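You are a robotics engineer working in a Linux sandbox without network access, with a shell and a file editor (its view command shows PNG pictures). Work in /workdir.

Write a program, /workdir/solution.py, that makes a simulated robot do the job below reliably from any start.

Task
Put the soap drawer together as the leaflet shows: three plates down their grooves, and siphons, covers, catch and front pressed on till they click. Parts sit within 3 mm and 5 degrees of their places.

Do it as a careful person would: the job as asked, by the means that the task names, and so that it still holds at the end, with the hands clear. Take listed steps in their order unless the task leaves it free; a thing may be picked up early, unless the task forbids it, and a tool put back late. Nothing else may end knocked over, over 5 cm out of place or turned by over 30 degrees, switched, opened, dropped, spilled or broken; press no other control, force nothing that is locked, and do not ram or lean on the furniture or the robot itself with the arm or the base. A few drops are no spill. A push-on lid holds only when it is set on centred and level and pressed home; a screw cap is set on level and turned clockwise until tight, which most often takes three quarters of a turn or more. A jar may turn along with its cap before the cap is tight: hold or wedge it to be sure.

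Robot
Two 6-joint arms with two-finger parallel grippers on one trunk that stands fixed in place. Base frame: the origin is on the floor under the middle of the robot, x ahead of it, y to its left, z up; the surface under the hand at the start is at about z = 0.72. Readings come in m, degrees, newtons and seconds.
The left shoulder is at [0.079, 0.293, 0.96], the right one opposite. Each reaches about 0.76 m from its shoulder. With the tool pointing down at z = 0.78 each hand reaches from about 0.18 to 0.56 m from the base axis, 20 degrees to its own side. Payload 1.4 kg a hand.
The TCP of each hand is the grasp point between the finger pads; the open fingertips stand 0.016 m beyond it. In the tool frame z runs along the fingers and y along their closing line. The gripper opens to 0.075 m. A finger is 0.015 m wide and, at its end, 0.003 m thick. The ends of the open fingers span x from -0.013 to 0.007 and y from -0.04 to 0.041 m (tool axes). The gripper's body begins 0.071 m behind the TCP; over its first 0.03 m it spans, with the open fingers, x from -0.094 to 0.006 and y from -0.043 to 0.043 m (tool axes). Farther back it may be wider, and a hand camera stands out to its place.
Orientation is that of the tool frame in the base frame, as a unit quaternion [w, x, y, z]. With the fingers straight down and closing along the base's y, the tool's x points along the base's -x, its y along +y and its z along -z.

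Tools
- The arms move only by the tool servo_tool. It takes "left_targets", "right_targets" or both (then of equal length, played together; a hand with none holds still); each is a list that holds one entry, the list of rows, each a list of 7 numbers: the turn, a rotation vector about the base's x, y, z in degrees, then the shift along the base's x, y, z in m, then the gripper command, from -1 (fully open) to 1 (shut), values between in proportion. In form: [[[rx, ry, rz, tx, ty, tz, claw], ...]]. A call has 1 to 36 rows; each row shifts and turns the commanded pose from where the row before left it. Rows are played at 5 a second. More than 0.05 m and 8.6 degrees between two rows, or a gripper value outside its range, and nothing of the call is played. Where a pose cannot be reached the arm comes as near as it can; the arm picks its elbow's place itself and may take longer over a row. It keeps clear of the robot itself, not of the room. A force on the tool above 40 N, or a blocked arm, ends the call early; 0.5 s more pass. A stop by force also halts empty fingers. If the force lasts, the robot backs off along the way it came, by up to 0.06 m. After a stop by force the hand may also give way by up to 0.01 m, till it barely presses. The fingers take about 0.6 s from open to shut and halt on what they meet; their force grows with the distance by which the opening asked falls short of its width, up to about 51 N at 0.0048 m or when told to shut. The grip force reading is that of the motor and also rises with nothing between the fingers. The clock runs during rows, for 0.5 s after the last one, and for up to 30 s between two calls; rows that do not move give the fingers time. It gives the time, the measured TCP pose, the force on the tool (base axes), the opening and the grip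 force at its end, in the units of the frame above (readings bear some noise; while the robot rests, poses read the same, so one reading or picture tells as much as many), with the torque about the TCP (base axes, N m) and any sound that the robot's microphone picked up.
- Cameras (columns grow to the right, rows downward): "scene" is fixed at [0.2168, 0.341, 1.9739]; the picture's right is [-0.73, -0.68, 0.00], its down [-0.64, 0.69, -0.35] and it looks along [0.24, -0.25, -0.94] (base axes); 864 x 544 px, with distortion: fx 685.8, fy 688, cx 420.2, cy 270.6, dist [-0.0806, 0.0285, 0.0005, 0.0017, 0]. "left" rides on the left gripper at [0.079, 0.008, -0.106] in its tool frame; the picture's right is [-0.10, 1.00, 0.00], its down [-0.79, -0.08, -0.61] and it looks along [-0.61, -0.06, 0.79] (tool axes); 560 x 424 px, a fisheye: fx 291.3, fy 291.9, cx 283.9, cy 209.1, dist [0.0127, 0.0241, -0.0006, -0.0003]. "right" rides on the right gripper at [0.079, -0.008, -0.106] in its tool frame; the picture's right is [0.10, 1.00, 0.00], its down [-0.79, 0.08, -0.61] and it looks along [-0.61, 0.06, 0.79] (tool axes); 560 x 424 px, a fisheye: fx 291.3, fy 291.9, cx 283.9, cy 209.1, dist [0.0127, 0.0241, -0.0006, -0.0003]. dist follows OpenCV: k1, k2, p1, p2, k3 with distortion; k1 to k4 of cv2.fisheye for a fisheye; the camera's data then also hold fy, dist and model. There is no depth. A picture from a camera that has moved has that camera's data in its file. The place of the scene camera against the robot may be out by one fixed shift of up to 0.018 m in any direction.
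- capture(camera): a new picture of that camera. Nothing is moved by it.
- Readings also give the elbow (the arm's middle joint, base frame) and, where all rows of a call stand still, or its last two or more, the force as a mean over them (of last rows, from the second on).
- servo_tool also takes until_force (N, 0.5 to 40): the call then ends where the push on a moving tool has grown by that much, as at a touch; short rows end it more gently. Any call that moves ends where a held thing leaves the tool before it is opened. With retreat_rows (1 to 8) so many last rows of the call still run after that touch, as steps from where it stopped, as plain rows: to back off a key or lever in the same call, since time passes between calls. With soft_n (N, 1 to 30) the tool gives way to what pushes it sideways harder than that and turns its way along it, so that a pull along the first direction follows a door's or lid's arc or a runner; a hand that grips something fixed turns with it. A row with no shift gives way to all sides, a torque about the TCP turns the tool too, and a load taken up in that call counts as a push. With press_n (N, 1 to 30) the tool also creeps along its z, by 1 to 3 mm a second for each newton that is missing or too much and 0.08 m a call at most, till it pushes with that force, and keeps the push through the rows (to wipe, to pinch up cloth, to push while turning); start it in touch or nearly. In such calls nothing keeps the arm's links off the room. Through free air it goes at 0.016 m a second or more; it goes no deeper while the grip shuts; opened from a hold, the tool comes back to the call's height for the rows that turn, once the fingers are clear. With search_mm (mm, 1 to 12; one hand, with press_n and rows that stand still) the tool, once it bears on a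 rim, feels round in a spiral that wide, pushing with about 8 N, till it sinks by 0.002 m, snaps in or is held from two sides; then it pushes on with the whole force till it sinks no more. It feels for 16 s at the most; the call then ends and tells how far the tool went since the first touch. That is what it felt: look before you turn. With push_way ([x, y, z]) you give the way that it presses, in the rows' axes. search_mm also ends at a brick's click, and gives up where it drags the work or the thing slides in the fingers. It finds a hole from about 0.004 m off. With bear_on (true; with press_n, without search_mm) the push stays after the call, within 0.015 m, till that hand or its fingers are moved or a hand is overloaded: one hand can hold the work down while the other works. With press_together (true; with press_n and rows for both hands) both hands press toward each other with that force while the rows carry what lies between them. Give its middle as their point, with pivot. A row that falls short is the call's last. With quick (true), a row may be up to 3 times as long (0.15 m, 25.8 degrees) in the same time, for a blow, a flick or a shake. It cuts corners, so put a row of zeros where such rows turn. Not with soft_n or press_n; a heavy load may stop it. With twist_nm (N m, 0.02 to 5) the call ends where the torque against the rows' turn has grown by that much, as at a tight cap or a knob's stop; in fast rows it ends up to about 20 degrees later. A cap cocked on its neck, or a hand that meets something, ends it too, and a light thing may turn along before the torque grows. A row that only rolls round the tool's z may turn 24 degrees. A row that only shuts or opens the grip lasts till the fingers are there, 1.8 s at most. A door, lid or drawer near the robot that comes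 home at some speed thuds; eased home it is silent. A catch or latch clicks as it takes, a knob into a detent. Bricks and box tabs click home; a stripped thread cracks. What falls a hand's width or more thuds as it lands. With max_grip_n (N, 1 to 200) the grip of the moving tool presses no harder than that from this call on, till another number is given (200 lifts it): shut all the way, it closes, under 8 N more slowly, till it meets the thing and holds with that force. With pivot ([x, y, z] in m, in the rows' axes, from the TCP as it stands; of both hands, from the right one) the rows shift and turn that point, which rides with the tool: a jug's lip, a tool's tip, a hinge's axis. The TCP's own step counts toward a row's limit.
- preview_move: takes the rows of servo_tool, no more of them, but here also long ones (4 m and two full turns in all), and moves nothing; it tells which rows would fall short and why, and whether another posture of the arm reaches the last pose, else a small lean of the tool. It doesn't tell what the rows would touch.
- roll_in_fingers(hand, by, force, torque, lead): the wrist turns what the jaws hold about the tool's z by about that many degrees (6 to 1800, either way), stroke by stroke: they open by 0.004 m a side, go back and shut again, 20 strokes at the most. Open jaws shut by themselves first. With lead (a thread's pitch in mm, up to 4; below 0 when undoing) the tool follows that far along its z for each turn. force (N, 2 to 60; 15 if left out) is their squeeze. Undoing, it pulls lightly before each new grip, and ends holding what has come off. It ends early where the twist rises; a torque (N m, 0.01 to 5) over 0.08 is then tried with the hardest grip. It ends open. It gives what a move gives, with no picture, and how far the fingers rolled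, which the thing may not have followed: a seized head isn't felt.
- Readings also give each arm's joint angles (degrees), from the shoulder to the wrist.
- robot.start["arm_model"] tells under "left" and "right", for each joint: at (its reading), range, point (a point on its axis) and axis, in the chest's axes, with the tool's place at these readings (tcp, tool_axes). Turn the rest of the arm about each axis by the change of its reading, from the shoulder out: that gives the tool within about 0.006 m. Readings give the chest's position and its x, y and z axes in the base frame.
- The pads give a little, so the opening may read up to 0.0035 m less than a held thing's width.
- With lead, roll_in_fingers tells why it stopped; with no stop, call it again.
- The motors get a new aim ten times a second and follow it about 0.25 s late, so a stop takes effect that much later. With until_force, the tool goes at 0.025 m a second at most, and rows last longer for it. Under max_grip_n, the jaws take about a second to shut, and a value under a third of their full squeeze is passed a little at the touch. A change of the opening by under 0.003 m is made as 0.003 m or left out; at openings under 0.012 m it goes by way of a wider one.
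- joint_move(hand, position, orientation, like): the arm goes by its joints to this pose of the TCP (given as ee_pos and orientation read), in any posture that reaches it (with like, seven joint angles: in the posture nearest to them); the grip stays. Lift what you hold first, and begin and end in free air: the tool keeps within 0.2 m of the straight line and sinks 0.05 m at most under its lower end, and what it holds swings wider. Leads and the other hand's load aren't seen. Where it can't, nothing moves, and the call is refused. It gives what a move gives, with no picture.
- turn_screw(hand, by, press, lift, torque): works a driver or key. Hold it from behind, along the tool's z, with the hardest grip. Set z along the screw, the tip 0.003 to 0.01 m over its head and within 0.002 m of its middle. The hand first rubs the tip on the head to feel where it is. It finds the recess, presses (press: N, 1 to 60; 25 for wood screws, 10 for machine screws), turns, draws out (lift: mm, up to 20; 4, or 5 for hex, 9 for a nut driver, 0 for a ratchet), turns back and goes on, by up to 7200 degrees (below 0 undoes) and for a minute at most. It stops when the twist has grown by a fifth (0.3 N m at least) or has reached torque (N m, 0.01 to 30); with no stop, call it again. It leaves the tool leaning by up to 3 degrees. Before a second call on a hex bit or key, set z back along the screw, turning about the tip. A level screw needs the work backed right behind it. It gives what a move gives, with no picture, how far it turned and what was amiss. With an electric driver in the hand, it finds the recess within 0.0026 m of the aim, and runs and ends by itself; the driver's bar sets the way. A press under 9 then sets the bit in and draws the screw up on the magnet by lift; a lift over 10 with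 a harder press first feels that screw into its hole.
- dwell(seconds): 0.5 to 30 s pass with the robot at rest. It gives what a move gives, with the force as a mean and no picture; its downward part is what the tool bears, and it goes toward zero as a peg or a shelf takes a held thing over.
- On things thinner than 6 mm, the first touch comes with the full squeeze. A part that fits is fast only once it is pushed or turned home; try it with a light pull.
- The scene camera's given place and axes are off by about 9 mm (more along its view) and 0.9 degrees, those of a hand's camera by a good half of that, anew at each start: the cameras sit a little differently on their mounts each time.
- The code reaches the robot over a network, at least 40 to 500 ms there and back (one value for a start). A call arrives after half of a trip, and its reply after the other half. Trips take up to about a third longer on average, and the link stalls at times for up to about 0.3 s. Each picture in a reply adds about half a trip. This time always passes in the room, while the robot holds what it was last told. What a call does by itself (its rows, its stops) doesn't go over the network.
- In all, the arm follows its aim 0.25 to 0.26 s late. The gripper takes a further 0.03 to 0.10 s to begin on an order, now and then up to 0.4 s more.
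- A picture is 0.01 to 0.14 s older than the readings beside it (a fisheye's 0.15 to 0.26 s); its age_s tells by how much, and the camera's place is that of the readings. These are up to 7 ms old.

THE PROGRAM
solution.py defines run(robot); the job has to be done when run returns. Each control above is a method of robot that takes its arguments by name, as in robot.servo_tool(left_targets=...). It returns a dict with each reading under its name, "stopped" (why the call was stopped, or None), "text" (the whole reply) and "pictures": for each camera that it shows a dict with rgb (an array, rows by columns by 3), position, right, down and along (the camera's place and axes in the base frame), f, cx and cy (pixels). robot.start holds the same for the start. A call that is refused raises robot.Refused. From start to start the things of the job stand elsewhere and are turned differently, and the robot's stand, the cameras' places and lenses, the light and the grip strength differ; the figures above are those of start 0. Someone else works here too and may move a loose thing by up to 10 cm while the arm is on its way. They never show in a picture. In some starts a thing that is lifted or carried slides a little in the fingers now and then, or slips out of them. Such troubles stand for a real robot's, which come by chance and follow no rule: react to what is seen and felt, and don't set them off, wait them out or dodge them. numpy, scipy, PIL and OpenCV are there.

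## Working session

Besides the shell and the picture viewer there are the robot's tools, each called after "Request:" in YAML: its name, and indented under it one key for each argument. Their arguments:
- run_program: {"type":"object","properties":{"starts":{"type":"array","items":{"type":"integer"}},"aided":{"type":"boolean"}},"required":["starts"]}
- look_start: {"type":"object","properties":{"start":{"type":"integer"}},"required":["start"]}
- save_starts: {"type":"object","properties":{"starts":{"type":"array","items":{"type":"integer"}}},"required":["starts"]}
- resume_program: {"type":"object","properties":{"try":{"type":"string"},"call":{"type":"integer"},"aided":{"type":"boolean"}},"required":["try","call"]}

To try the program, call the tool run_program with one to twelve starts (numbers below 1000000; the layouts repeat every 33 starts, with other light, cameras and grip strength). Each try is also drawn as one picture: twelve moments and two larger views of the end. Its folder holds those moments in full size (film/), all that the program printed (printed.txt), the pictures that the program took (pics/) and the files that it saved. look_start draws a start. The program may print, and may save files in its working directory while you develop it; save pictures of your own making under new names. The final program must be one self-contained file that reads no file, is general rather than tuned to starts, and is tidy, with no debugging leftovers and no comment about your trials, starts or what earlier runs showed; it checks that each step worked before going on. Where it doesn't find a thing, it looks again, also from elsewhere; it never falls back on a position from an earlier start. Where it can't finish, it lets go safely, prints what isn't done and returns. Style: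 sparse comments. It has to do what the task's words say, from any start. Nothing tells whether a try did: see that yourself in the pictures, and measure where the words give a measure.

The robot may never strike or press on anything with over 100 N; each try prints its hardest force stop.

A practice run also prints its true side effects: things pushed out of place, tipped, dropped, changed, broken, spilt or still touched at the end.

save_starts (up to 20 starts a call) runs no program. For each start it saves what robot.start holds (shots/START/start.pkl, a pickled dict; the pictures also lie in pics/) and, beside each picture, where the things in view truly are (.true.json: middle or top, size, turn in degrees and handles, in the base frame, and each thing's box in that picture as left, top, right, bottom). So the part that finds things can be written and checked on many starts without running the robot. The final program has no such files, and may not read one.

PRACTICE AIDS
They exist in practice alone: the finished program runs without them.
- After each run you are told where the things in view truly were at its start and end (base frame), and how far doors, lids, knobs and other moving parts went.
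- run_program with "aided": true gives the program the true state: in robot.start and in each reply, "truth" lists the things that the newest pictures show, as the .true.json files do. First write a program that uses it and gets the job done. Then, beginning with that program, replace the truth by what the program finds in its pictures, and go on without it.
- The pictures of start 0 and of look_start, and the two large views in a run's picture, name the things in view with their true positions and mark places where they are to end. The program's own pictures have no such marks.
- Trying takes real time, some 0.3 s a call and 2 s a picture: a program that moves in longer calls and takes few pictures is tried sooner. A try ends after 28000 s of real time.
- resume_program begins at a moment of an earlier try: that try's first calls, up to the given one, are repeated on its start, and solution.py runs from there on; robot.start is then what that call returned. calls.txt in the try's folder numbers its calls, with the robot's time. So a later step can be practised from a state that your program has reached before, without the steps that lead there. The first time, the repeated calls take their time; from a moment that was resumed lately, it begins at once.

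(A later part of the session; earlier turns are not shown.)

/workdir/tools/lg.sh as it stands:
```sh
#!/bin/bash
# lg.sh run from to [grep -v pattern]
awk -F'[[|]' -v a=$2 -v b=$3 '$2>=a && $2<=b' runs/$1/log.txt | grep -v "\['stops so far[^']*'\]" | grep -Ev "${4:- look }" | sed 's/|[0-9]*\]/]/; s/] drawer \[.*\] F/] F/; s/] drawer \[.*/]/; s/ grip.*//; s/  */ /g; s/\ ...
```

View /workdir/runs/015_start11/film.png

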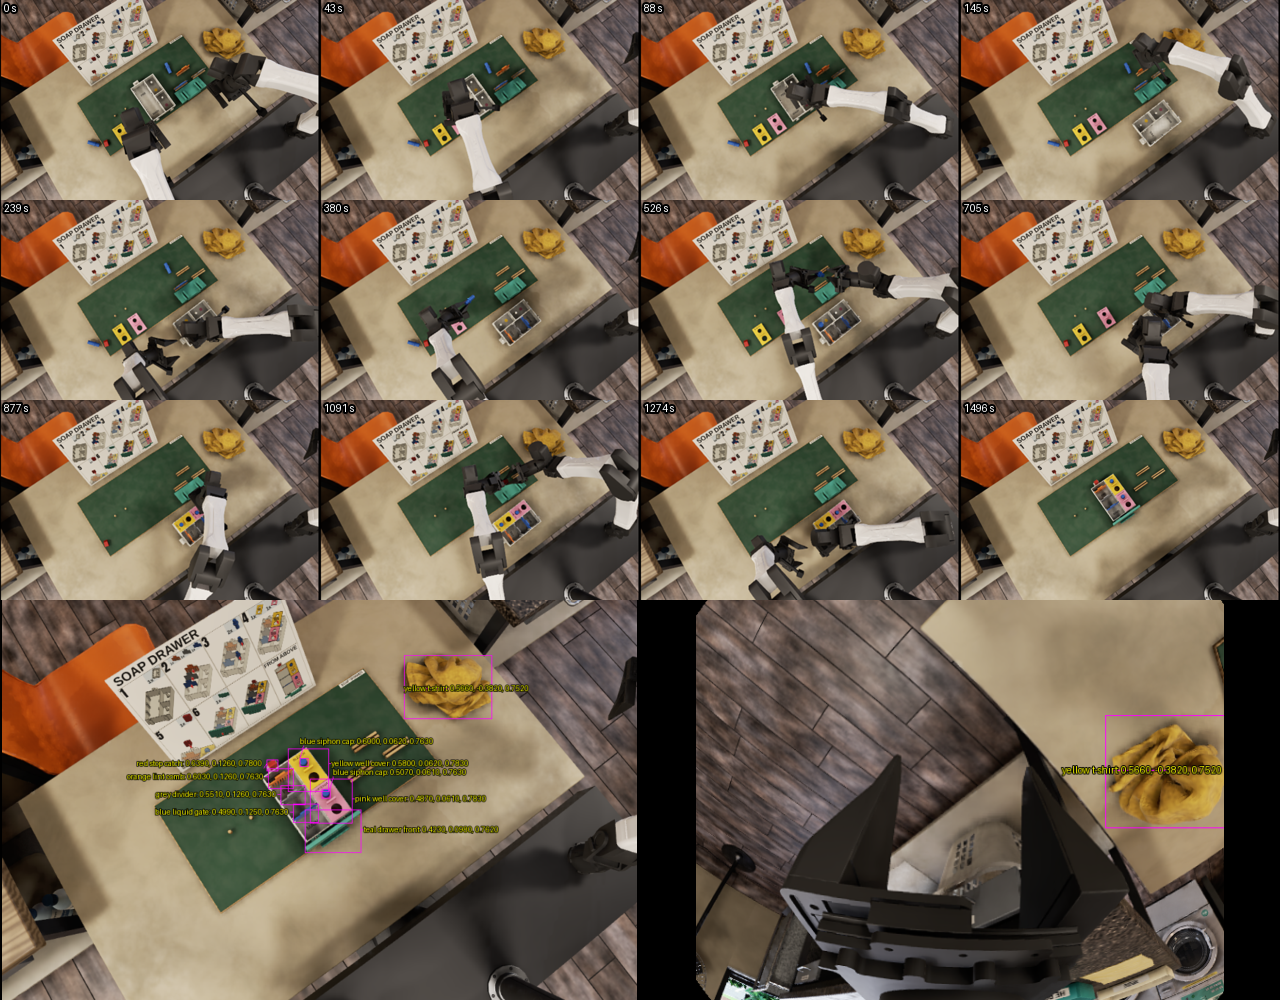

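```bash
cd /workdir && wc -l src/*.py && W=190 tools/lg.sh 015_start11 560 740 'zzzz' | head -150
```

```text
  120 src/a_geom.py
   54 src/b_kin.py
   74 src/c_shape.py
   45 src/d_parts.py
   60 src/e_view.py
  175 src/f_fit.py
  251 src/g_arm.py
   79 src/h_kit.py
  295 src/i_bench.py
  274 src/j_plan.py
  376 src/k_job.py
 1803 total
[561] look left moved [0.7 1. -1.1] [0.1 -0.1 0.3] boar:0.85/123 draw:0.83/282 comb:0.74/283 divi:0.83/95 gate:0.99/77 siph:0.79/33 siph:0.92/24 cove:0.68/294 cove:0.89/250 fron:0.77/366 0.8
[561] look right moved [0. 0. -0.1] [-0. -0. 0.] boar:0.80/212 draw:0.73/400 comb:0.32/57 divi:0.70/70 gate:0.60/94 siph:0.00/17 cove:0.37/153 cove:0.94/218 catc:0.93/73 fron:0.69/465 0.8s
[561] assemble DONE pink cover clicked True t=870
[561] > inspect red catch
[561] > rest right
[563] set_opening left 75.0 -> 74.5
[566] look left moved [-0.6 -1.7 -0.5] [-0.1 -0.4 -0.4] boar:0.90/61 catc:0.98/166 0.2s
[569] look left moved [-0.6 0.4 1.1] [0.2 0.1 0.] boar:0.92/38 catc:0.85/147 0.1s
[569] offset [300.8 -197.1 -20.6] [57.3 -76.3 57.4]
[569] plan left w19 at[13. 0. 1.3] z[0.49, -0.12, -0.87] xz-0.50 room55 | right w19 at[-4.1 0. 31.7] z[0.24, 0.93, -0.29] xz-0.66 room31 | right w19 at[-4.1 0. 31.7] z[-0.01, 0.26, -0.97] xz
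[569] > pick red catch
[570] set_opening left 34.9 -> 34.4
[573] look left moved [0.2 -1.2 -1.1] [-0.7 -0.1 -0.2] boar:0.83/143 catc:0.99/132 fron:0.48/44 0.2s
[576] look left moved [-0.8 1.5 0.7] [-0.2 0.1 0.1] boar:0.84/115 catc:0.95/132 0.2s
[579] look left moved [-0.3 0.3 0.5] [-0. -0. -0.1] boar:0.84/113 catc:0.96/132 0.2s
[580] set_opening left 0.0 -> 17.9
[583] look left moved [0.7 -0.3 -1.4] [0. -0.1 -0.] boar:0.88/155 catc:0.94/80 0.2s
[583] plan right w19 at[-4.1 0. 31.7] z[0.24, 0.95, -0.22] xz-0.95 room34 | right w19 at[-4.1 0. 31.7] z[-0.01, 0.26, -0.97] xz-0.26 room52
[583] > hand_over red catch
[586] contest left 0.78 [0. 0. -0. 0. -0. 0.]
[586] contest red catch 0.70 [0.1 -17.4 -0.2 0.7 -0. 1.6]
[586] look left moved [1. 2.5 1.5] [0.3 0.5 -0.5] boar:0.74/62 draw:0.72/327 divi:0.70/70 gate:0.67/92 siph:0.96/24 siph:0.94/33 cove:0.94/155 cove:0.79/194 catc:0.50/80 fron:0.81/378 2.1s
[587] set_opening right 34.9 -> 35.0
[592] look right moved [0.5 -4.5 1.2] [-0.1 -0.1 -0.2] boar:0.99/90 draw:0.64/124 siph:0.79/24 cove:0.80/124 catc:0.63/123 0.5s
[592] look left moved [-0. 0.2 0.1] [0. -0. -0.1] boar:0.74/62 draw:0.74/327 divi:0.66/70 gate:0.62/92 siph:0.96/24 siph:0.97/33 cove:0.94/155 cove:0.80/194 catc:0.80/80 fron:0.78/382 0.5s
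[596] look right moved [-0.3 -0.3 -0.1] [0.1 -0. -0.] boar:0.99/86 draw:0.62/119 siph:0.83/24 cove:0.77/124 catc:0.78/156 0.5s
[596] look left moved [-0. -0. -0.1] [0. -0. -0.] boar:0.74/62 draw:0.75/327 divi:0.67/70 gate:0.68/92 siph:0.96/24 siph:0.97/33 cove:0.94/155 cove:0.80/194 catc:0.79/80 fron:0.79/382 0.5s
[600] look right moved [-0. -0.5 -0.3] [-0.1 0. 0.1] boar:0.99/87 draw:0.71/84 siph:0.95/22 cove:0.90/67 catc:0.97/126 0.5s
[600] look left moved [0.1 0.1 0.1] [0. 0. -0.] boar:0.74/62 draw:0.74/327 divi:0.67/70 gate:0.61/92 siph:0.96/24 siph:0.94/33 cove:0.94/155 cove:0.80/194 catc:0.80/79 fron:0.82/383 0.5s
[601] set_opening right 0.0 -> 23.0
[602] set_opening right 31.0 -> 31.1
[602] TROUBLE the right hand has no hold on the red catch
[602] > recover
[603] plan right w19 at[-4.1 0. 31.7] z[0.32, 0.89, -0.31] xz-0.70 room41 | right w19 at[-4.1 0. 31.7] z[-0.01, 0.26, -0.97] xz-0.26 room52
[603] > hand_over red catch
[606] contest left 0.72 [-0. 0. -0. -0. 0. -0.]
[606] look left moved [-1.2 0.8 0.2] [0. -0. -0.1] boar:0.80/59 draw:0.62/298 comb:0.67/43 divi:0.46/24 gate:0.73/49 siph:0.91/33 siph:0.67/33 cove:0.76/121 cove:0.77/107 catc:0.90/80 fron:0
[607] set_opening right 34.9 -> 35.0
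[611] look right moved [-0.3 0.2 0.] [0. -0.1 0.1] boar:0.99/112 draw:0.49/138 comb:0.58/65 divi:0.94/33 siph:0.79/24 cove:0.87/186 cove:0.71/21 catc:0.96/156 fron:0.93/56 0.8s
[611] look left moved [0.3 -0.4 -0.2] [-0. 0.1 -0.1] boar:0.80/59 draw:0.72/296 comb:0.44/43 divi:0.46/24 gate:0.78/49 siph:0.85/33 siph:0.64/33 cove:0.80/121 cove:0.78/108 catc:0.93/80 fron
[615] look right moved [-0.9 0.5 -0.1] [-0. -0.1 -0.] boar:0.99/110 draw:0.49/102 comb:0.56/43 siph:0.92/24 cove:0.98/145 catc:0.78/126 0.7s
[615] look left moved [-0.6 0. -0.2] [-0. 0. 0.1] boar:0.78/59 draw:0.80/296 comb:0.60/43 divi:0.50/24 gate:0.80/50 siph:0.85/33 siph:0.45/33 cove:0.78/121 cove:0.81/108 catc:0.94/80 fron:0.
[616] set_opening right 0.0 -> 23.5
[617] set_opening right 31.5 -> 31.4
[617] TROUBLE the right hand has no hold on the red catch
[617] > recover
[618] plan right w19 at[-4.1 0. 31.7] z[0.14, 0.94, -0.3] xz-0.89 room35 | right w19 at[-4.1 0. 31.7] z[-0.01, 0.26, -0.97] xz-0.26 room52
[618] > hand_over red catch
[618] > rest right
[623] contest left 0.70 [-0. 0. -0. 0. 0. -0.]
[623] contest drawer 0.65 [-0.6 0.1 1.1 -1.4 -4. -0.6]
[623] contest red catch 0.69 [-0.7 -18.5 0.1 0.7 -0.1 1.6]
[623] look left moved [2.5 2.4 0.9] [-0.1 0.1 -0.2] boar:0.78/68 draw:0.58/286 comb:0.71/21 divi:0.61/44 gate:0.76/58 siph:0.97/33 siph:0.91/33 cove:0.94/177 cove:0.79/187 catc:0.50/80 fron:
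[624] set_opening right 34.9 -> 35.3
[629] contest left 0.69 [-0. 0. 0. 0. 0.1 -0.]
[629] contest drawer 0.66 [0. -0.5 0.1 1.6 0.3 0.8]
[629] look right moved [1.5 -2.8 1.2] [-0.1 -0. -0.2] boar:0.99/106 draw:0.40/126 comb:0.40/50 siph:0.71/24 cove:0.90/155 catc:0.82/123 fron:0.70/121 3.5s
[629] look left moved [-0.1 0.7 0.2] [0. -0.1 -0.] boar:0.76/68 draw:0.59/286 comb:0.76/21 divi:0.59/44 gate:0.75/59 siph:0.94/33 siph:0.91/33 cove:0.94/177 cove:0.79/187 catc:0.91/79 fron:0
[633] contest left 0.69 [-0. 0. 0. 0. 0.1 -0.]
[633] contest drawer 0.65 [0. -0.6 0.1 1.6 0.3 0.8]
[633] look right moved [-0.4 -0.1 -0.3] [-0. -0. 0.] boar:0.99/104 draw:0.44/133 comb:0.40/53 siph:0.75/24 cove:0.92/155 catc:0.88/156 fron:0.73/113 3.6s
[633] look left moved [0. 0.2 0.] [0. -0. -0.] boar:0.74/68 draw:0.58/285 comb:0.76/21 divi:0.68/44 gate:0.76/59 siph:0.94/33 siph:0.88/33 cove:0.94/177 cove:0.79/187 catc:0.90/79 fron:0.55/
[637] contest left 0.68 [-0. 0. 0. 0. 0.1 -0.]
[637] contest drawer 0.68 [-0.1 -0.5 0.2 1.6 0.1 0.7]
[637] look right moved [0.5 -0.5 0.5] [-0.1 -0.2 0.1] boar:0.99/103 draw:0.45/91 siph:0.79/24 cove:0.92/97 catc:0.87/126 fron:0.96/25 3.4s
[637] look left moved [0.1 0.2 0.1] [0. -0. -0.1] boar:0.73/67 draw:0.56/285 comb:0.71/21 divi:0.68/44 gate:0.76/59 siph:0.94/33 siph:0.91/33 cove:0.93/177 cove:0.78/187 catc:0.91/77 fron:0.
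[641] contest left 0.68 [-0. 0. 0. 0. 0.1 -0.]
[641] contest drawer 0.67 [-0. -0.5 0.2 1.5 0.1 0.7]
[641] look right moved [0.2 -0.3 -0.4] [-0. 0. 0.] boar:0.99/105 draw:0.41/91 siph:0.71/24 cove:0.95/97 catc:0.89/126 fron:0.96/28 3.5s
[641] look left moved [0. 0.2 0.] [-0. 0. 0.] boar:0.75/67 draw:0.56/286 comb:0.71/21 divi:0.64/44 gate:0.75/59 siph:0.94/33 siph:0.91/33 cove:0.94/177 cove:0.79/187 catc:0.88/77 fron:0.52/3
[642] set_opening right 0.0 -> 24.9
[643] set_opening right 32.9 -> 33.0
[643] TROUBLE the right hand has no hold on the red catch
[643] > recover
[644] plan right w19 at[-4.1 0. 31.7] z[0.24, 0.89, -0.38] xz-0.92 room33 | right w19 at[-4.1 0. 31.7] z[-0.01, 0.26, -0.97] xz-0.26 room52
[644] > hand_over red catch
[644] > rest right
[649] look left moved [-1. 0.4 0.4] [-0.1 0.2 -0.] boar:0.81/47 draw:0.69/86 gate:0.94/47 siph:0.88/33 cove:0.88/43 cove:0.90/115 catc:0.51/77 fron:0.71/325 0.3s
[650] set_opening right 34.9 -> 36.1
[654] contest right 0.68 [0. 0. -0. 0. -0. -0.]
[654] look right moved [-0.9 0.1 0.6] [0.1 -0. -0.4] boar:0.98/140 draw:0.66/241 comb:0.56/36 divi:0.64/44 siph:0.00/21 siph:0.41/22 cove:0.41/149 cove:0.93/161 catc:0.77/123 fron:0.68/202 2
[654] look left moved [0. -0.2 -0.1] [-0. 0. 0.] boar:0.81/47 draw:0.75/83 gate:0.91/47 siph:0.88/33 cove:0.88/43 cove:0.92/114 catc:0.79/78 fron:0.79/325 2.5s
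[658] contest right 0.72 [0. 0. -0. 0.1 -0.3 0.]
[658] look right moved [0.1 -0.6 -0.3] [0.2 0. 0.2] boar:0.97/144 draw:0.61/201 comb:0.43/30 siph:0.57/21 cove:0.62/115 cove:0.93/97 catc:0.81/126 fron:0.53/194 2.4s
[658] look left moved [0. 0.1 0.] [0. -0. -0.] boar:0.80/46 draw:0.72/86 gate:0.89/47 siph:0.85/33 cove:0.86/43 cove:0.89/114 catc:0.78/79 fron:0.79/324 2.4s
[662] contest right 0.71 [0. 0. 0. 0.1 -0.1 -0.]
[662] look right moved [-0.3 0.3 0.1] [-0.1 0.1 0.] boar:0.97/144 draw:0.58/202 comb:0.39/31 siph:0.60/20 cove:0.61/112 cove:0.93/89 catc:0.82/126 fron:0.49/201 2.3s
[662] look left moved [0. -0.1 -0.] [-0. 0. 0.] boar:0.81/47 draw:0.66/85 gate:0.91/47 siph:0.88/33 cove:0.84/43 cove:0.90/114 catc:0.81/81 fron:0.79/324 2.3s
[663] set_opening right 0.0 -> 23.0
[664] set_opening right 31.0 -> 31.1
[664] TROUBLE the right hand has no hold on the red catch
[664] > recover
[665] plan right w19 at[-4.1 0. 31.7] z[-0.2, 0.9, -0.38] xz-0.90 room21 | right w19 at[-4.1 0. 31.7] z[-0.01, 0.26, -0.97] xz-0.26 room52
[665] > hand_over red catch
[668] look left moved [0.6 0.6 -0.5] [-0.4 0.1 -0.4] boar:0.78/77 draw:0.76/247 gate:0.74/54 siph:0.95/20 siph:0.94/33 cove:0.95/120 cove:0.81/162 catc:0.82/79 fron:0.19/397 ['teal front'] 0
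[669] set_opening right 34.9 -> 35.0
[673] contest right 0.77 [0. -0. -0. -0.2 0. -0.]
[673] look right moved [1.5 -2.2 0.6] [-0.1 -0.1 -0.3] boar:0.99/103 draw:0.63/227 comb:0.58/78 divi:0.67/89 siph:0.80/25 siph:0.91/33 cove:0.80/199 cove:0.90/84 catc:0.96/123 fron:0.94/83 2
[673] look left moved [-0.1 0.1 0.] [0. -0. -0.] boar:0.77/78 draw:0.76/247 gate:0.70/54 siph:0.89/19 siph:0.94/33 cove:0.96/120 cove:0.81/162 catc:0.73/77 fron:0.19/398 2.3s
[677] contest right 0.77 [0. -0. -0. -0.2 0. -0.]
[677] look right moved [0.1 -0.7 -0.5] [0. -0. -0.] boar:0.99/102 draw:0.61/223 comb:0.55/78 divi:0.69/89 siph:0.76/25 siph:0.88/33 cove:0.80/199 cove:0.93/76 catc:0.84/156 fron:0.93/76 2.5s
[677] look left moved [0. 0.1 0.] [-0. 0. -0.] boar:0.81/77 draw:0.76/247 gate:0.72/54 siph:0.89/19 siph:0.91/33 cove:0.95/120 cove:0.80/162 catc:0.74/77 fron:0.21/399 2.5s
[681] contest right 0.76 [-0. -0. -0. -0.2 0. -0.]
[681] look right moved [0.7 -0.3 0.9] [-0. -0.2 0.2] boar:0.99/99 draw:0.54/171 comb:0.61/66 divi:0.69/45 siph:0.84/25 cove:0.83/197 cove:0.94/35 catc:0.86/156 fron:0.85/34 2.2s
[681] look left moved [-0.1 0.1 0.] [0. 0. 0.] boar:0.78/78 draw:0.76/247 gate:0.72/54 siph:0.95/19 siph:0.94/33 cove:0.95/121 cove:0.78/162 catc:0.73/77 fron:0.21/401 2.2s
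[685] contest right 0.76 [0. -0. -0. -0.2 0. -0.1]
[685] look right moved [0.2 -0.3 0.] [0.1 -0. -0.1] boar:0.99/103 draw:0.52/173 comb:0.56/63 divi:0.74/46 siph:0.84/25 cove:0.85/199 cove:0.94/36 catc:0.96/126 fron:0.93/41 2.1s
[685] look left moved [-0.1 -0.1 0.] [0. -0. 0.] boar:0.79/78 draw:0.76/248 gate:0.74/54 siph:0.95/19 siph:0.91/33 cove:0.95/121 cove:0.81/162 catc:0.73/77 fron:0.22/401 2.1s
[686] set_opening right 0.0 -> 23.2
[687] set_opening right 31.2 -> 31.4
[687] TROUBLE the right hand has no hold on the red catch
[687] > recover
[688] plan right w19 at[-4.1 0. 31.7] z[-0.31, 0.89, -0.34] xz-0.94 room19 | right w19 at[-4.1 0. 31.7] z[-0.01, 0.26, -0.97] xz-0.26 room52
[688] > hand_over red catch
[691] look left moved [0.9 0.6 -0.3] [-0. 0. 0.1] boar:0.84/122 draw:0.73/319 divi:0.81/73 gate:0.84/50 siph:0.97/33 siph:0.58/33 cove:0.92/180 cove:0.71/133 catc:0.71/77 fron:0.33/445 0.4s
[692] set_opening right 34.9 -> 35.3
[696] look right moved [-1.8 -0.5 -0.4] [0. 0.1 -0.] boar:0.99/90 draw:0.59/131 comb:0.63/51 siph:0.76/33 cove:0.96/145 catc:0.81/156 0.6s
[696] look left moved [-0.1 -0.1 -0.] [-0. -0. 0.] boar:0.84/122 draw:0.74/318 divi:0.78/73 gate:0.84/50 siph:0.97/33 siph:0.61/33 cove:0.92/180 cove:0.72/134 catc:0.71/79 fron:0.32/441 0.6s
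[700] look right moved [1.8 -1.9 0.4] [0.1 -0.1 -0.1] boar:0.98/86 draw:0.71/80 comb:0.54/26 siph:0.79/34 cove:0.92/95 catc:0.93/156 0.6s
[700] look left moved [-0.1 -0.1 -0.] [-0. -0. 0.] boar:0.83/122 draw:0.72/318 divi:0.82/73 gate:0.84/50 siph:0.97/33 siph:0.64/33 cove:0.90/180 cove:0.69/132 catc:0.72/80 fron:0.32/438 0.6s
[704] look right moved [0.4 -0.4 -0.3] [0.1 0.1 0.] boar:0.99/87 draw:0.71/89 comb:0.42/26 siph:0.76/34 cove:0.95/96 catc:0.97/126 0.6s
[704] look left moved [-0. -0.4 0.] [0. -0. 0.] boar:0.83/121 draw:0.74/319 divi:0.81/73 gate:0.84/50 siph:0.97/33 siph:0.64/33 cove:0.92/181 cove:0.70/133 catc:0.71/80 fron:0.33/445 0.6s
[708] look right moved [-0. -0.4 -0.4] [0. 0.1 0.] boar:0.99/86 draw:0.72/81 comb:0.60/25 siph:0.76/34 cove:0.95/94 catc:0.96/126 0.6s
[708] look left moved [0. -0.3 -0.] [0. 0. 0.] boar:0.83/121 draw:0.73/319 divi:0.81/73 gate:0.84/50 siph:0.97/33 siph:0.64/33 cove:0.91/181 cove:0.71/133 catc:0.71/80 fron:0.32/445 0.6s
[709] set_opening right 0.0 -> 23.0
[710] set_opening right 31.0 -> 30.8
[710] TROUBLE the right hand has no hold on the red catch
[710] > recover
[711] plan right w19 at[-4.1 0. 31.7] z[0.14, 0.93, -0.35] xz-0.72 room28 | right w19 at[-4.1 0. 31.7] z[-0.01, 0.26, -0.97] xz-0.26 room52
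[711] > hand_over red catch
[711] > rest right
[716] contest drawer 0.58 [0.1 0.1 1.6 -4.3 -4.7 0.]
[716] look left moved [0.5 0.9 -0.5] [0. 0.2 -0.1] boar:0.94/35 draw:0.46/69 gate:0.85/54 siph:0.88/33 cove:0.84/44 cove:0.92/121 catc:0.54/80 fron:0.67/344 0.8s
[717] set_opening right 34.9 -> 35.0
[722] contest drawer 0.50 [0.1 0.5 -0. -0. 0.1 -0.1]
[722] look right moved [-0.1 -0.9 1.1] [0. -0.2 -0.2] boar:0.99/108 draw:0.56/149 comb:0.60/73 divi:0.54/59 gate:0.57/87 siph:0.67/24 siph:0.84/25 cove:0.80/189 cove:0.95/224 catc:0.94/156 f
[722] look left moved [0. 0.7 -0.1] [-0. -0. 0.] boar:0.94/35 draw:0.47/68 gate:0.85/54 siph:0.91/33 cove:0.84/44 cove:0.93/121 catc:0.72/80 fron:0.66/344 1.5s
[726] contest drawer 0.50 [0.2 0.5 -0. -0. 0.1 -0.]
[726] look right moved [0.1 -0. 0.3] [-0.1 0. -0.] boar:0.99/106 draw:0.54/149 comb:0.60/73 divi:0.53/60 gate:0.62/87 siph:0.67/24 siph:0.76/25 cove:0.82/189 cove:0.97/226 catc:0.94/156 fron
[726] look left moved [0. 0.1 -0.1] [0. -0. -0.] boar:0.94/35 draw:0.42/66 gate:0.83/54 siph:0.88/33 cove:0.82/44 cove:0.92/121 catc:0.72/80 fron:0.66/344 1.5s
[730] contest right 0.74 [-0. -0. 0. 0. -0.1 0.2]
[730] contest drawer 0.43 [-0.1 0.1 1.6 0.5 1.7 0.3]
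[730] look right moved [-0.4 -0.5 -0.1] [0. -0.1 0.1] boar:0.99/105 draw:0.50/205 comb:0.64/67 divi:0.62/58 gate:0.59/82 siph:0.65/23 siph:0.83/30 cove:0.81/199 cove:0.96/175 catc:0.83/126 f
[730] look left moved [0. 0. -0.] [0. -0. -0.] boar:0.97/35 draw:0.42/67 gate:0.83/54 siph:0.91/33 cove:0.84/44 cove:0.94/120 catc:0.74/80 fron:0.65/344 3.5s
[731] set_opening right 0.0 -> 21.0
[732] set_opening left 33.9 -> 33.6
[736] contest right 0.74 [-0. -0. 0. 0. -0. 0.]
[736] contest left 0.74 [-0. 0. -0. 0. -0. -0.]
[736] contest drawer 0.52 [-0.3 -0.5 1.6 0.3 2.3 0.7]
[736] look right moved [-1.2 2.6 0.6] [0. -0.1 0.2] boar:0.99/105 draw:0.49/206 comb:0.57/67 divi:0.60/63 gate:0.59/80 siph:0.70/23 siph:0.79/33 cove:0.81/197 cove:0.93/169 catc:0.59/111 fro
```

```bash
cd /workdir && cat src/k_job.py
```

```text
class Hands:
    """The moves that the job is made of. Each checks itself, and raises Trouble if it didn't work."""

    def __init__(self, robot):
        self.link = Link(robot, self.hear_click)
        self.bench = Bench(self.link)
        self.planner = Planner(self.bench)
        self.arms, self.parts, self.drawer = self.link.arms, self.bench.parts, self.bench.drawer

    def hear_click(self):
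        for part in self.parts:
            part.clicked |= part.parent in self.arms and gap(part.T, self.seat(part))[0] < 0.03

    def go(self, arm, goal):
        """Moves a hand through free air, and tells whether there was a way."""
        way = self.planner.way(arm, goal)
        if way is not None and not arm.play(arm.route(way)):
            raise Trouble(f'the {arm.name} arm was stopped on its way')
        return way is not None

    def travel(self, arm, goal):
        if not (self.go(arm, goal) or (self.go(arm.other, arm.other.home) and self.go(arm, goal))):
            raise Trouble(f'the {arm.name} hand has no clear way')

    def rest(self, arm):
        if gap(arm.T, arm.home)[0] > 0.05:
            self.travel(arm, arm.home)

    def make_room(self, arm, tools):
        if self.planner.free(arm, np.array(tools), self.planner.rival(arm), floor=0).min() < 0.03:
            self.rest(arm.other)

    def observe(self, arm, points, distance, **wishes):
        for goal in self.planner.vantages(arm, points, distance, **wishes):
            if self.go(arm, goal):
                break

    def two_views(self, arm, points, distance, lowest=0):
        views, across = [], None
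        for _ in range(2):
            self.observe(arm, points, distance, across=across, lowest=lowest)
            views += self.bench.look(arm)[0]
            across = points.mean(0) - views[-1].T[:3, 3]
        return views

    def post_lookout(self, arm, part, place, tools):
        """Sends the free hand to where it sees a part enter its seat, across the working hand's own line of sight."""
        width = opening_for(arm.width, LEAVING)
        ahead = [body for T in tools for body in arm.hand(Frame(T), width) + arm.limbs(T) + [Body('berth', BERTH, None, T)]]
        points = apply(place, part.shape.points[::len(part.shape.points) // 24])
        arm.other.set_opening(WIDE)
        self.observe(arm.other, points, 0.14 + part.shape.radius, across=points.mean(0) - (tools[0] @ arm.camera)[:3, 3], avoid=ahead)

    def watch(self, part, *arms):
        if part.parent in self.arms and part.parent.width < 0.4 * part.parent.grip:
            raise Trouble(f'the {part.name} has slipped out')
        expected = part.T
        self.bench.look(*arms, at=part)
        if part.astray or gap(part.T, expected)[1] > 90:
            raise Trouble(f'the {part.name} is not where it should be')

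    def approach(self, arm, part, grasp):
        self.make_room(arm, [part.T @ grasp.pose, part.T @ grasp.pose @ BACK])
        arm.set_opening(self.planner.opening(arm, part, grasp))
        self.travel(arm, part.T @ grasp.pose @ BACK)

    def grasp(self, arm, part, grasp, *helpers):
        """Brings the open fingers round a part by sight and shuts them."""
        planned = part.middle
        for move, near in ((BACK, 0.003), (np.eye(4), 0.0015)):
            for turn in range(4):
                self.watch(part, arm, *helpers)
                if np.linalg.norm(part.middle - planned) > 0.012:
                    raise Trouble(f'the {part.name} has moved')
                distance, angle = gap(arm.T, part.T @ grasp.pose @ move)
                if turn == 3 or (distance < near * (1 + turn / 3) and angle < 2.5):
                    break
                arm.nudge(part.T @ grasp.pose @ move, 0.85)
            if move is BACK:
                arm.nudge(part.T @ grasp.pose, step=0.007)
        miss = twist_between(np.eye(4), inv(arm.T) @ part.T @ grasp.pose)
        arm.set_opening(0)
        if not -0.004 < arm.width - grasp.width < 0.003 or arm.width < 0.0005:
            arm.set_opening(opening_for(max(arm.width, grasp.width), LEAVING))
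            raise Trouble(f'the {arm.name} hand has no hold on the {part.name}')
        part.parent, part.local = arm, nudged(np.eye(4), miss * [0, 1, 0, 1, 0, 1]) @ inv(grasp.pose)
        part.cov, part.grip_cost, arm.grip = doubt(0.1, 0.1), grasp.cost, arm.width
        part.loosen(1.5, [1, 0.5, 1], PADS)

    def over_drawer(self, part):
        return self.drawer.distance(part.middle[None] * [1, 1, 0] + EZ * (BOARD_TOP + 0.001))[0] < 0.02

    def pick(self, part, step):
        arm, grasp, part.T = step
        self.approach(arm, part, grasp)
        inside = part is not self.drawer and self.over_drawer(part)
        self.grasp(arm, part, grasp)
        part.came_from = part.T
        arm.nudge(shifted(arm.T, EZ * (0.065 if inside else 0.03)), step=0.007)
        self.watch(part, arm)

    def release(self, part, support, place):
        """Lets go of a part, which should then come to rest at this place."""
        arm, part.parent = part.parent, support
        part.T = place
        arm.set_opening(opening_for(arm.width, LEAVING))
        arm.nudge(arm.T @ BACK, step=0.007)
        arm.touched = True

    def put_down(self, part, place):
        arm = part.parent
        self.make_room(arm, [place @ inv(part.local)])
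        self.travel(arm, shifted(place, EZ * 0.025) @ inv(part.local))
        self.bench.look(arm, at=part)
        arm.nudge(shifted(place, EZ * 0.006) @ inv(part.local))
        arm.lower(0.016)
        self.release(part, None, pose(rot(EZ, heading(part.T @ inv(place))) @ place[:3, :3], (*part.T[:2, 3], place[2, 3])))
        part.cov = doubt([0.05, 0.05, 2], [3, 3, 0.1])
        self.watch(part, arm)

    def hand_over(self, part, step):
        giver, (taker, grasp, place) = part.parent, step
        self.make_room(giver, [place @ inv(part.local)])
        self.travel(giver, place @ inv(part.local))
        self.watch(part, giver)
        taker.set_opening(opening_for(grasp.width))
        if not self.go(taker, part.T @ grasp.pose @ BACK):
            raise Trouble(f'the {taker.name} hand has no clear way to the {part.name}')
        self.grasp(taker, part, grasp, giver)
        giver.set_opening(opening_for(giver.width))
        giver.nudge(giver.T @ BACK @ BACK, step=0.01)
        taker.touched = True
        self.watch(part, taker, giver)

    def seat(self, part, shift=0):
        T = self.drawer.T @ shifted(part.seat, shift)
        return T @ pose(rot(EZ, heading(inv(T) @ part.T))) if part.shape is SIPHON else T

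    def offset(self, part, shift=0):
        """How far a part is beside its seat and above it, and by how many degrees it is askew."""
        if self.drawer.astray:
            raise Trouble('the drawer has moved')
        seat = self.seat(part, shift)
        x, y, z = apply(inv(seat), part.T[:3, 3])
        return np.hypot(x, y), z, gap(seat, part.T)[1]

    def align(self, arm, part, shift):
        unloaded = arm.force[2]
        for turn in range(7):
            self.watch(part, arm, arm.other)
            beside, above, askew = self.offset(part, shift)
            if (beside < 0.0005 + 0.0001 * turn and askew < 1 + 0.2 * turn and above < 0.004) or arm.force[2] > unloaded + 12:
                break
            arm.nudge(self.seat(part, shift) @ inv(part.local), 1 if above > 0.008 else 0.6)

    def sink(self, arm, part, aim, low):
        """Lowers an aligned part, at first by a little, and tells whether it has gone in."""
        travel = part.kind.travel
        for height in sorted({travel - 0.007, max(travel - 0.016, low), low}, reverse=True):
            arm.nudge(self.seat(part, aim + EZ * height) @ inv(part.local))
            arm.touched = True
            self.watch(part, arm, arm.other)
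            beside, above, askew = self.offset(part)
            if above > height + 0.004 or beside > 0.0025 or askew > 4:
                return above < max(travel - 0.012, 0.004) and beside < 0.0025 and askew < 4
        return True

    def insert(self, part, step):
        arm, grasp, place = step
        travel, low = part.kind.travel, place[2, 3] - self.seat(part)[2, 3]
        seated, entry = place @ grasp.pose, shifted(place, EZ * (travel - low))
        hover = shifted(entry @ grasp.pose, EZ * 0.02)
        self.make_room(arm, [seated, hover, seated @ BACK])
        self.travel(arm, hover)
        self.post_lookout(arm, part, blend(entry, place, 0.15), [entry @ grasp.pose, seated @ BACK])
        for attempt in range(7):
            aim = self.planner.random.normal(0, 0.0002 * attempt, 3) * [1, 1, 0]
            self.align(arm, part, aim + EZ * (travel + 0.004))
            aligned = arm.order
            if self.sink(arm, part, aim, low) or part.clicked:
                break
            arm.steer(shifted(aligned, EZ * 0.004), 0.005)
        else:
            part.grip_cost += 2
            raise Trouble(f'the {part.name} does not go in')
        if part.snaps and low < 0.001 and self.planner.lean(arm, arm.T) < 0.5:
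            self.press(arm, part)
        self.leave(arm, part)

    def press(self, arm, part):
        """Pushes harder and harder till the part clicks."""
        order = arm.order
        for newtons in range(5, 46, 5):
            if part.clicked or arm.force[2] > 34 or not arm.push(order, -EZ * newtons):
                break
        arm.steer(order, 0.005)

    def leave(self, arm, part):
        if arm.force[2] > 6:
            arm.steer(shifted(arm.order, EZ * min(arm.force[2], 20) / 3000))
        self.release(part, self.drawer, self.seat(part))
        part.cov = doubt(0.5, [0.3, 0.3, 1.5])
        self.bench.look(arm, arm.other, at=part)

    def press_anew(self, part):
        """Takes a part that sits on its seat from above, and presses it home."""
        options = [(*self.planner.insertions(arm, part, part.kind.grasps, pressing=True), arm) for arm in self.arms]
        cost, places, arm = min(options, key=lambda option: option[0].min())
        if np.isinf(cost.min()):
            raise Trouble(f'no hand can press the {part.name}')
        grasp, place = part.kind.grasp(cost.argmin()), places[cost.argmin()]
        part.T = part.T @ inv(self.seat(part)) @ place
        self.approach(arm, part, grasp)
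        self.post_lookout(arm, part, place, [place @ grasp.pose])
        self.grasp(arm, part, grasp, arm.other)
        self.press(arm, part)
        if not part.clicked:
            raise Trouble(f'the {part.name} does not click')
        self.leave(arm, part)


class Job(Hands):
    workplace = None

    def survey(self):
        bench = self.bench
        for arm in self.arms:
            for x, y in ((0.29, 0.28), (0.3, 0.15), (0.28, 0.4)):
                self.travel(arm, pose(rot(EY, 22) @ DOWN, (x, y * arm.side, 0.81)))
                if arm.calibrate():
                    break
            self.rest(arm)
        views = [bench.overview()]
        if not bench.locate(self.drawer, views):
            raise Trouble('the drawer is not in sight')
        for arm in self.arms:
            self.observe(arm, apply(self.drawer.T, box(-0.1, 0.1, -0.07, 0.07, 0.05, 0.05)), 0.3, lowest=0.86)
            arm.gain = white_balance(self.link.picture(arm.name))
            views += bench.look(arm)[0]
            views += self.two_views(arm, apply(bench.board.T, box(-0.12, 0.02, 0.02 * arm.side, 0.28 * arm.side, 0.05, 0.05)), 0.26, 0.85)
            self.rest(arm)
        bench.recentre(views)
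        for part in self.parts:
            bench.locate(part, views)

    def find(self, things):
        """Looks for things that are missing: from above, and then with the hands from all round."""
        bench, free = self.bench, [arm for arm in self.arms if not self.bench.held(arm)]
        for arm in free:
            self.rest(arm)
        for thing in set(things) - {self.drawer}:
            thing.local = None
        view = bench.overview()
        things = [thing for thing in things if not bench.locate(thing, [view])]
        for arm, (x, y) in itertools.product(free, ((0.32, 0.03), (0.35, 0.3), (0.55, 0.1), (0.55, 0.35))):
            if things:
                views = self.two_views(arm, box(-0.07, 0.07, -0.07, 0.07, 0, 0) + [x, y * arm.side, 0.74], 0.25, 0.84)
                things = [thing for thing in things if not bench.locate(thing, views)]
                self.rest(arm)

    def inspect(self, part):
        """Settles from close by how a part lies."""
        bench, middle = self.bench, part.middle
        if any(np.less(gap(part.T, T), (0.006, 10)).all() for T in bench.rack_places(part)):
            return
        arm = self.arms[int(middle[1] < 0)]
        self.rest(arm.other)
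        arm.set_opening(WIDE)
        views = self.two_views(arm, apply(part.T, part.shape.points[::len(part.shape.points) // 12]), 0.12 + part.shape.radius, 0.79)
        guesses = [T for T in (part.T, self.seat(part), *bench.rack_places(part)) if gap(T, part.T)[0] < 0.02]
        found = bench.search(part, part.kind.rests, middle, views, guesses)
        part.local, part.cov, part.astray = found and found[1], doubt(0.5, 0.5), False
        if not found:
            raise Trouble(f'the {part.name} has left its place')
        if self.seated(part):
            part.attach(self.drawer)

    def seated(self, part):
        beside, above, askew = self.offset(part)
        return not part.astray and beside < 0.0025 and above < (0.01 if part.snaps else 0.0025) and askew < 4

    def move_drawer(self, places):
        if self.drawer.parent is None:
            pick, put = self.planner.removal(self.drawer, places)
            self.pick(self.drawer, pick)
            places = [put.place]
        self.put_down(self.drawer, places[0])

    def tend_drawer(self):
        """Keeps the drawer where both hands can work on it."""
        if self.workplace is None or self.drawer.parent or np.greater(gap(self.drawer.T, self.workplace), (0.035, 18)).any():
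            self.move_drawer(self.planner.workplaces())
            self.workplace = self.drawer.T

    def assemble(self, part):
        if part.clicked:
            return
        missing = [p for p in self.parts if p.parent is None and (p.astray and p.local is not None or p is part and p.local is None)]
        if missing:
            self.find(missing)
        if part.local is None:
            raise Trouble(f'the {part.name} is not in sight')
        if part.parent is None:
            if not self.over_drawer(part):
                self.tend_drawer()
            self.inspect(part)
        steps = []
        for _ in range(6):
            if part.parent is not self.drawer:
                steps = self.planner.plan(part) or steps[1:]
                if not steps:
                    if part.parent:
                        self.put_down(part, self.planner.parking(part))
                    raise Trouble(f'no way was found to bring the {part.name} to its place')
                (self.pick if part.parent is None else self.hand_over if len(steps) > 1 else self.insert)(part, steps[0])
        if part.snaps and not part.clicked and self.seated(part):
            self.press_anew(part)
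        if not (part.clicked if part.snaps else self.seated(part)):
            if part.parent is self.drawer:
                part.attach(None)
                part.astray = False
            raise Trouble(f'the {part.name} does not sit right')

    def recover(self):
        """Gets the hands clear and takes stock of what they hold and of the drawer."""
        bench = self.bench
        for arm in self.arms:
            load = bench.held(arm)
            if load and load.clicked:
                self.leave(arm, load)
            elif load and arm.width < 0.4 * arm.grip:
                load.attach(None)
                load.astray = True
        for arm in sorted(self.arms, key=lambda arm: bench.held(arm) is not None):
            if self.planner.free(arm, arm.T, self.planner.obstacles() + self.planner.rival(arm)) < 0.015:
                arm.line(shifted(arm.T, EZ * 0.05) if bench.held(arm) else arm.T @ BACK)
        if self.drawer.astray and self.drawer.parent is None:
            self.find([self.drawer])
        for load in filter(None, map(bench.held, self.arms)):
            if load.astray and load is not self.drawer:
                self.put_down(load, self.planner.parking(load))

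    def attempt(self, step, *arguments):
        for tries in range(8):
            try:
                if tries:
                    self.recover()
                return step(*arguments)
            except Trouble as trouble:
                last = trouble
        raise last

    def work(self):
        self.attempt(self.survey)
        home = self.drawer.T
        self.attempt(self.tend_drawer)
        for part in self.parts:
            self.attempt(self.assemble, part)
        self.attempt(self.move_drawer, [pose(rot(EZ, heading(home)), (*home[:2, 3], BOARD_TOP))])

    def stand_back(self):
        for load in filter(None, map(self.bench.held, self.arms)):
            self.put_down(load, self.planner.parking(load))
        for arm in self.arms:
            self.rest(arm)


def run(robot):
    job = Job(robot)
    for stage in (job.work, lambda: job.attempt(job.stand_back)):
        try:
            stage()
        except Trouble as trouble:
            print(f'Stopped: {trouble}.')
    undone = [part.name for part in job.parts if part.parent is not job.drawer or part.snaps and not part.clicked]
    print('Not done: ' + ', '.join(undone) if undone else 'The soap drawer is put together.')
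```

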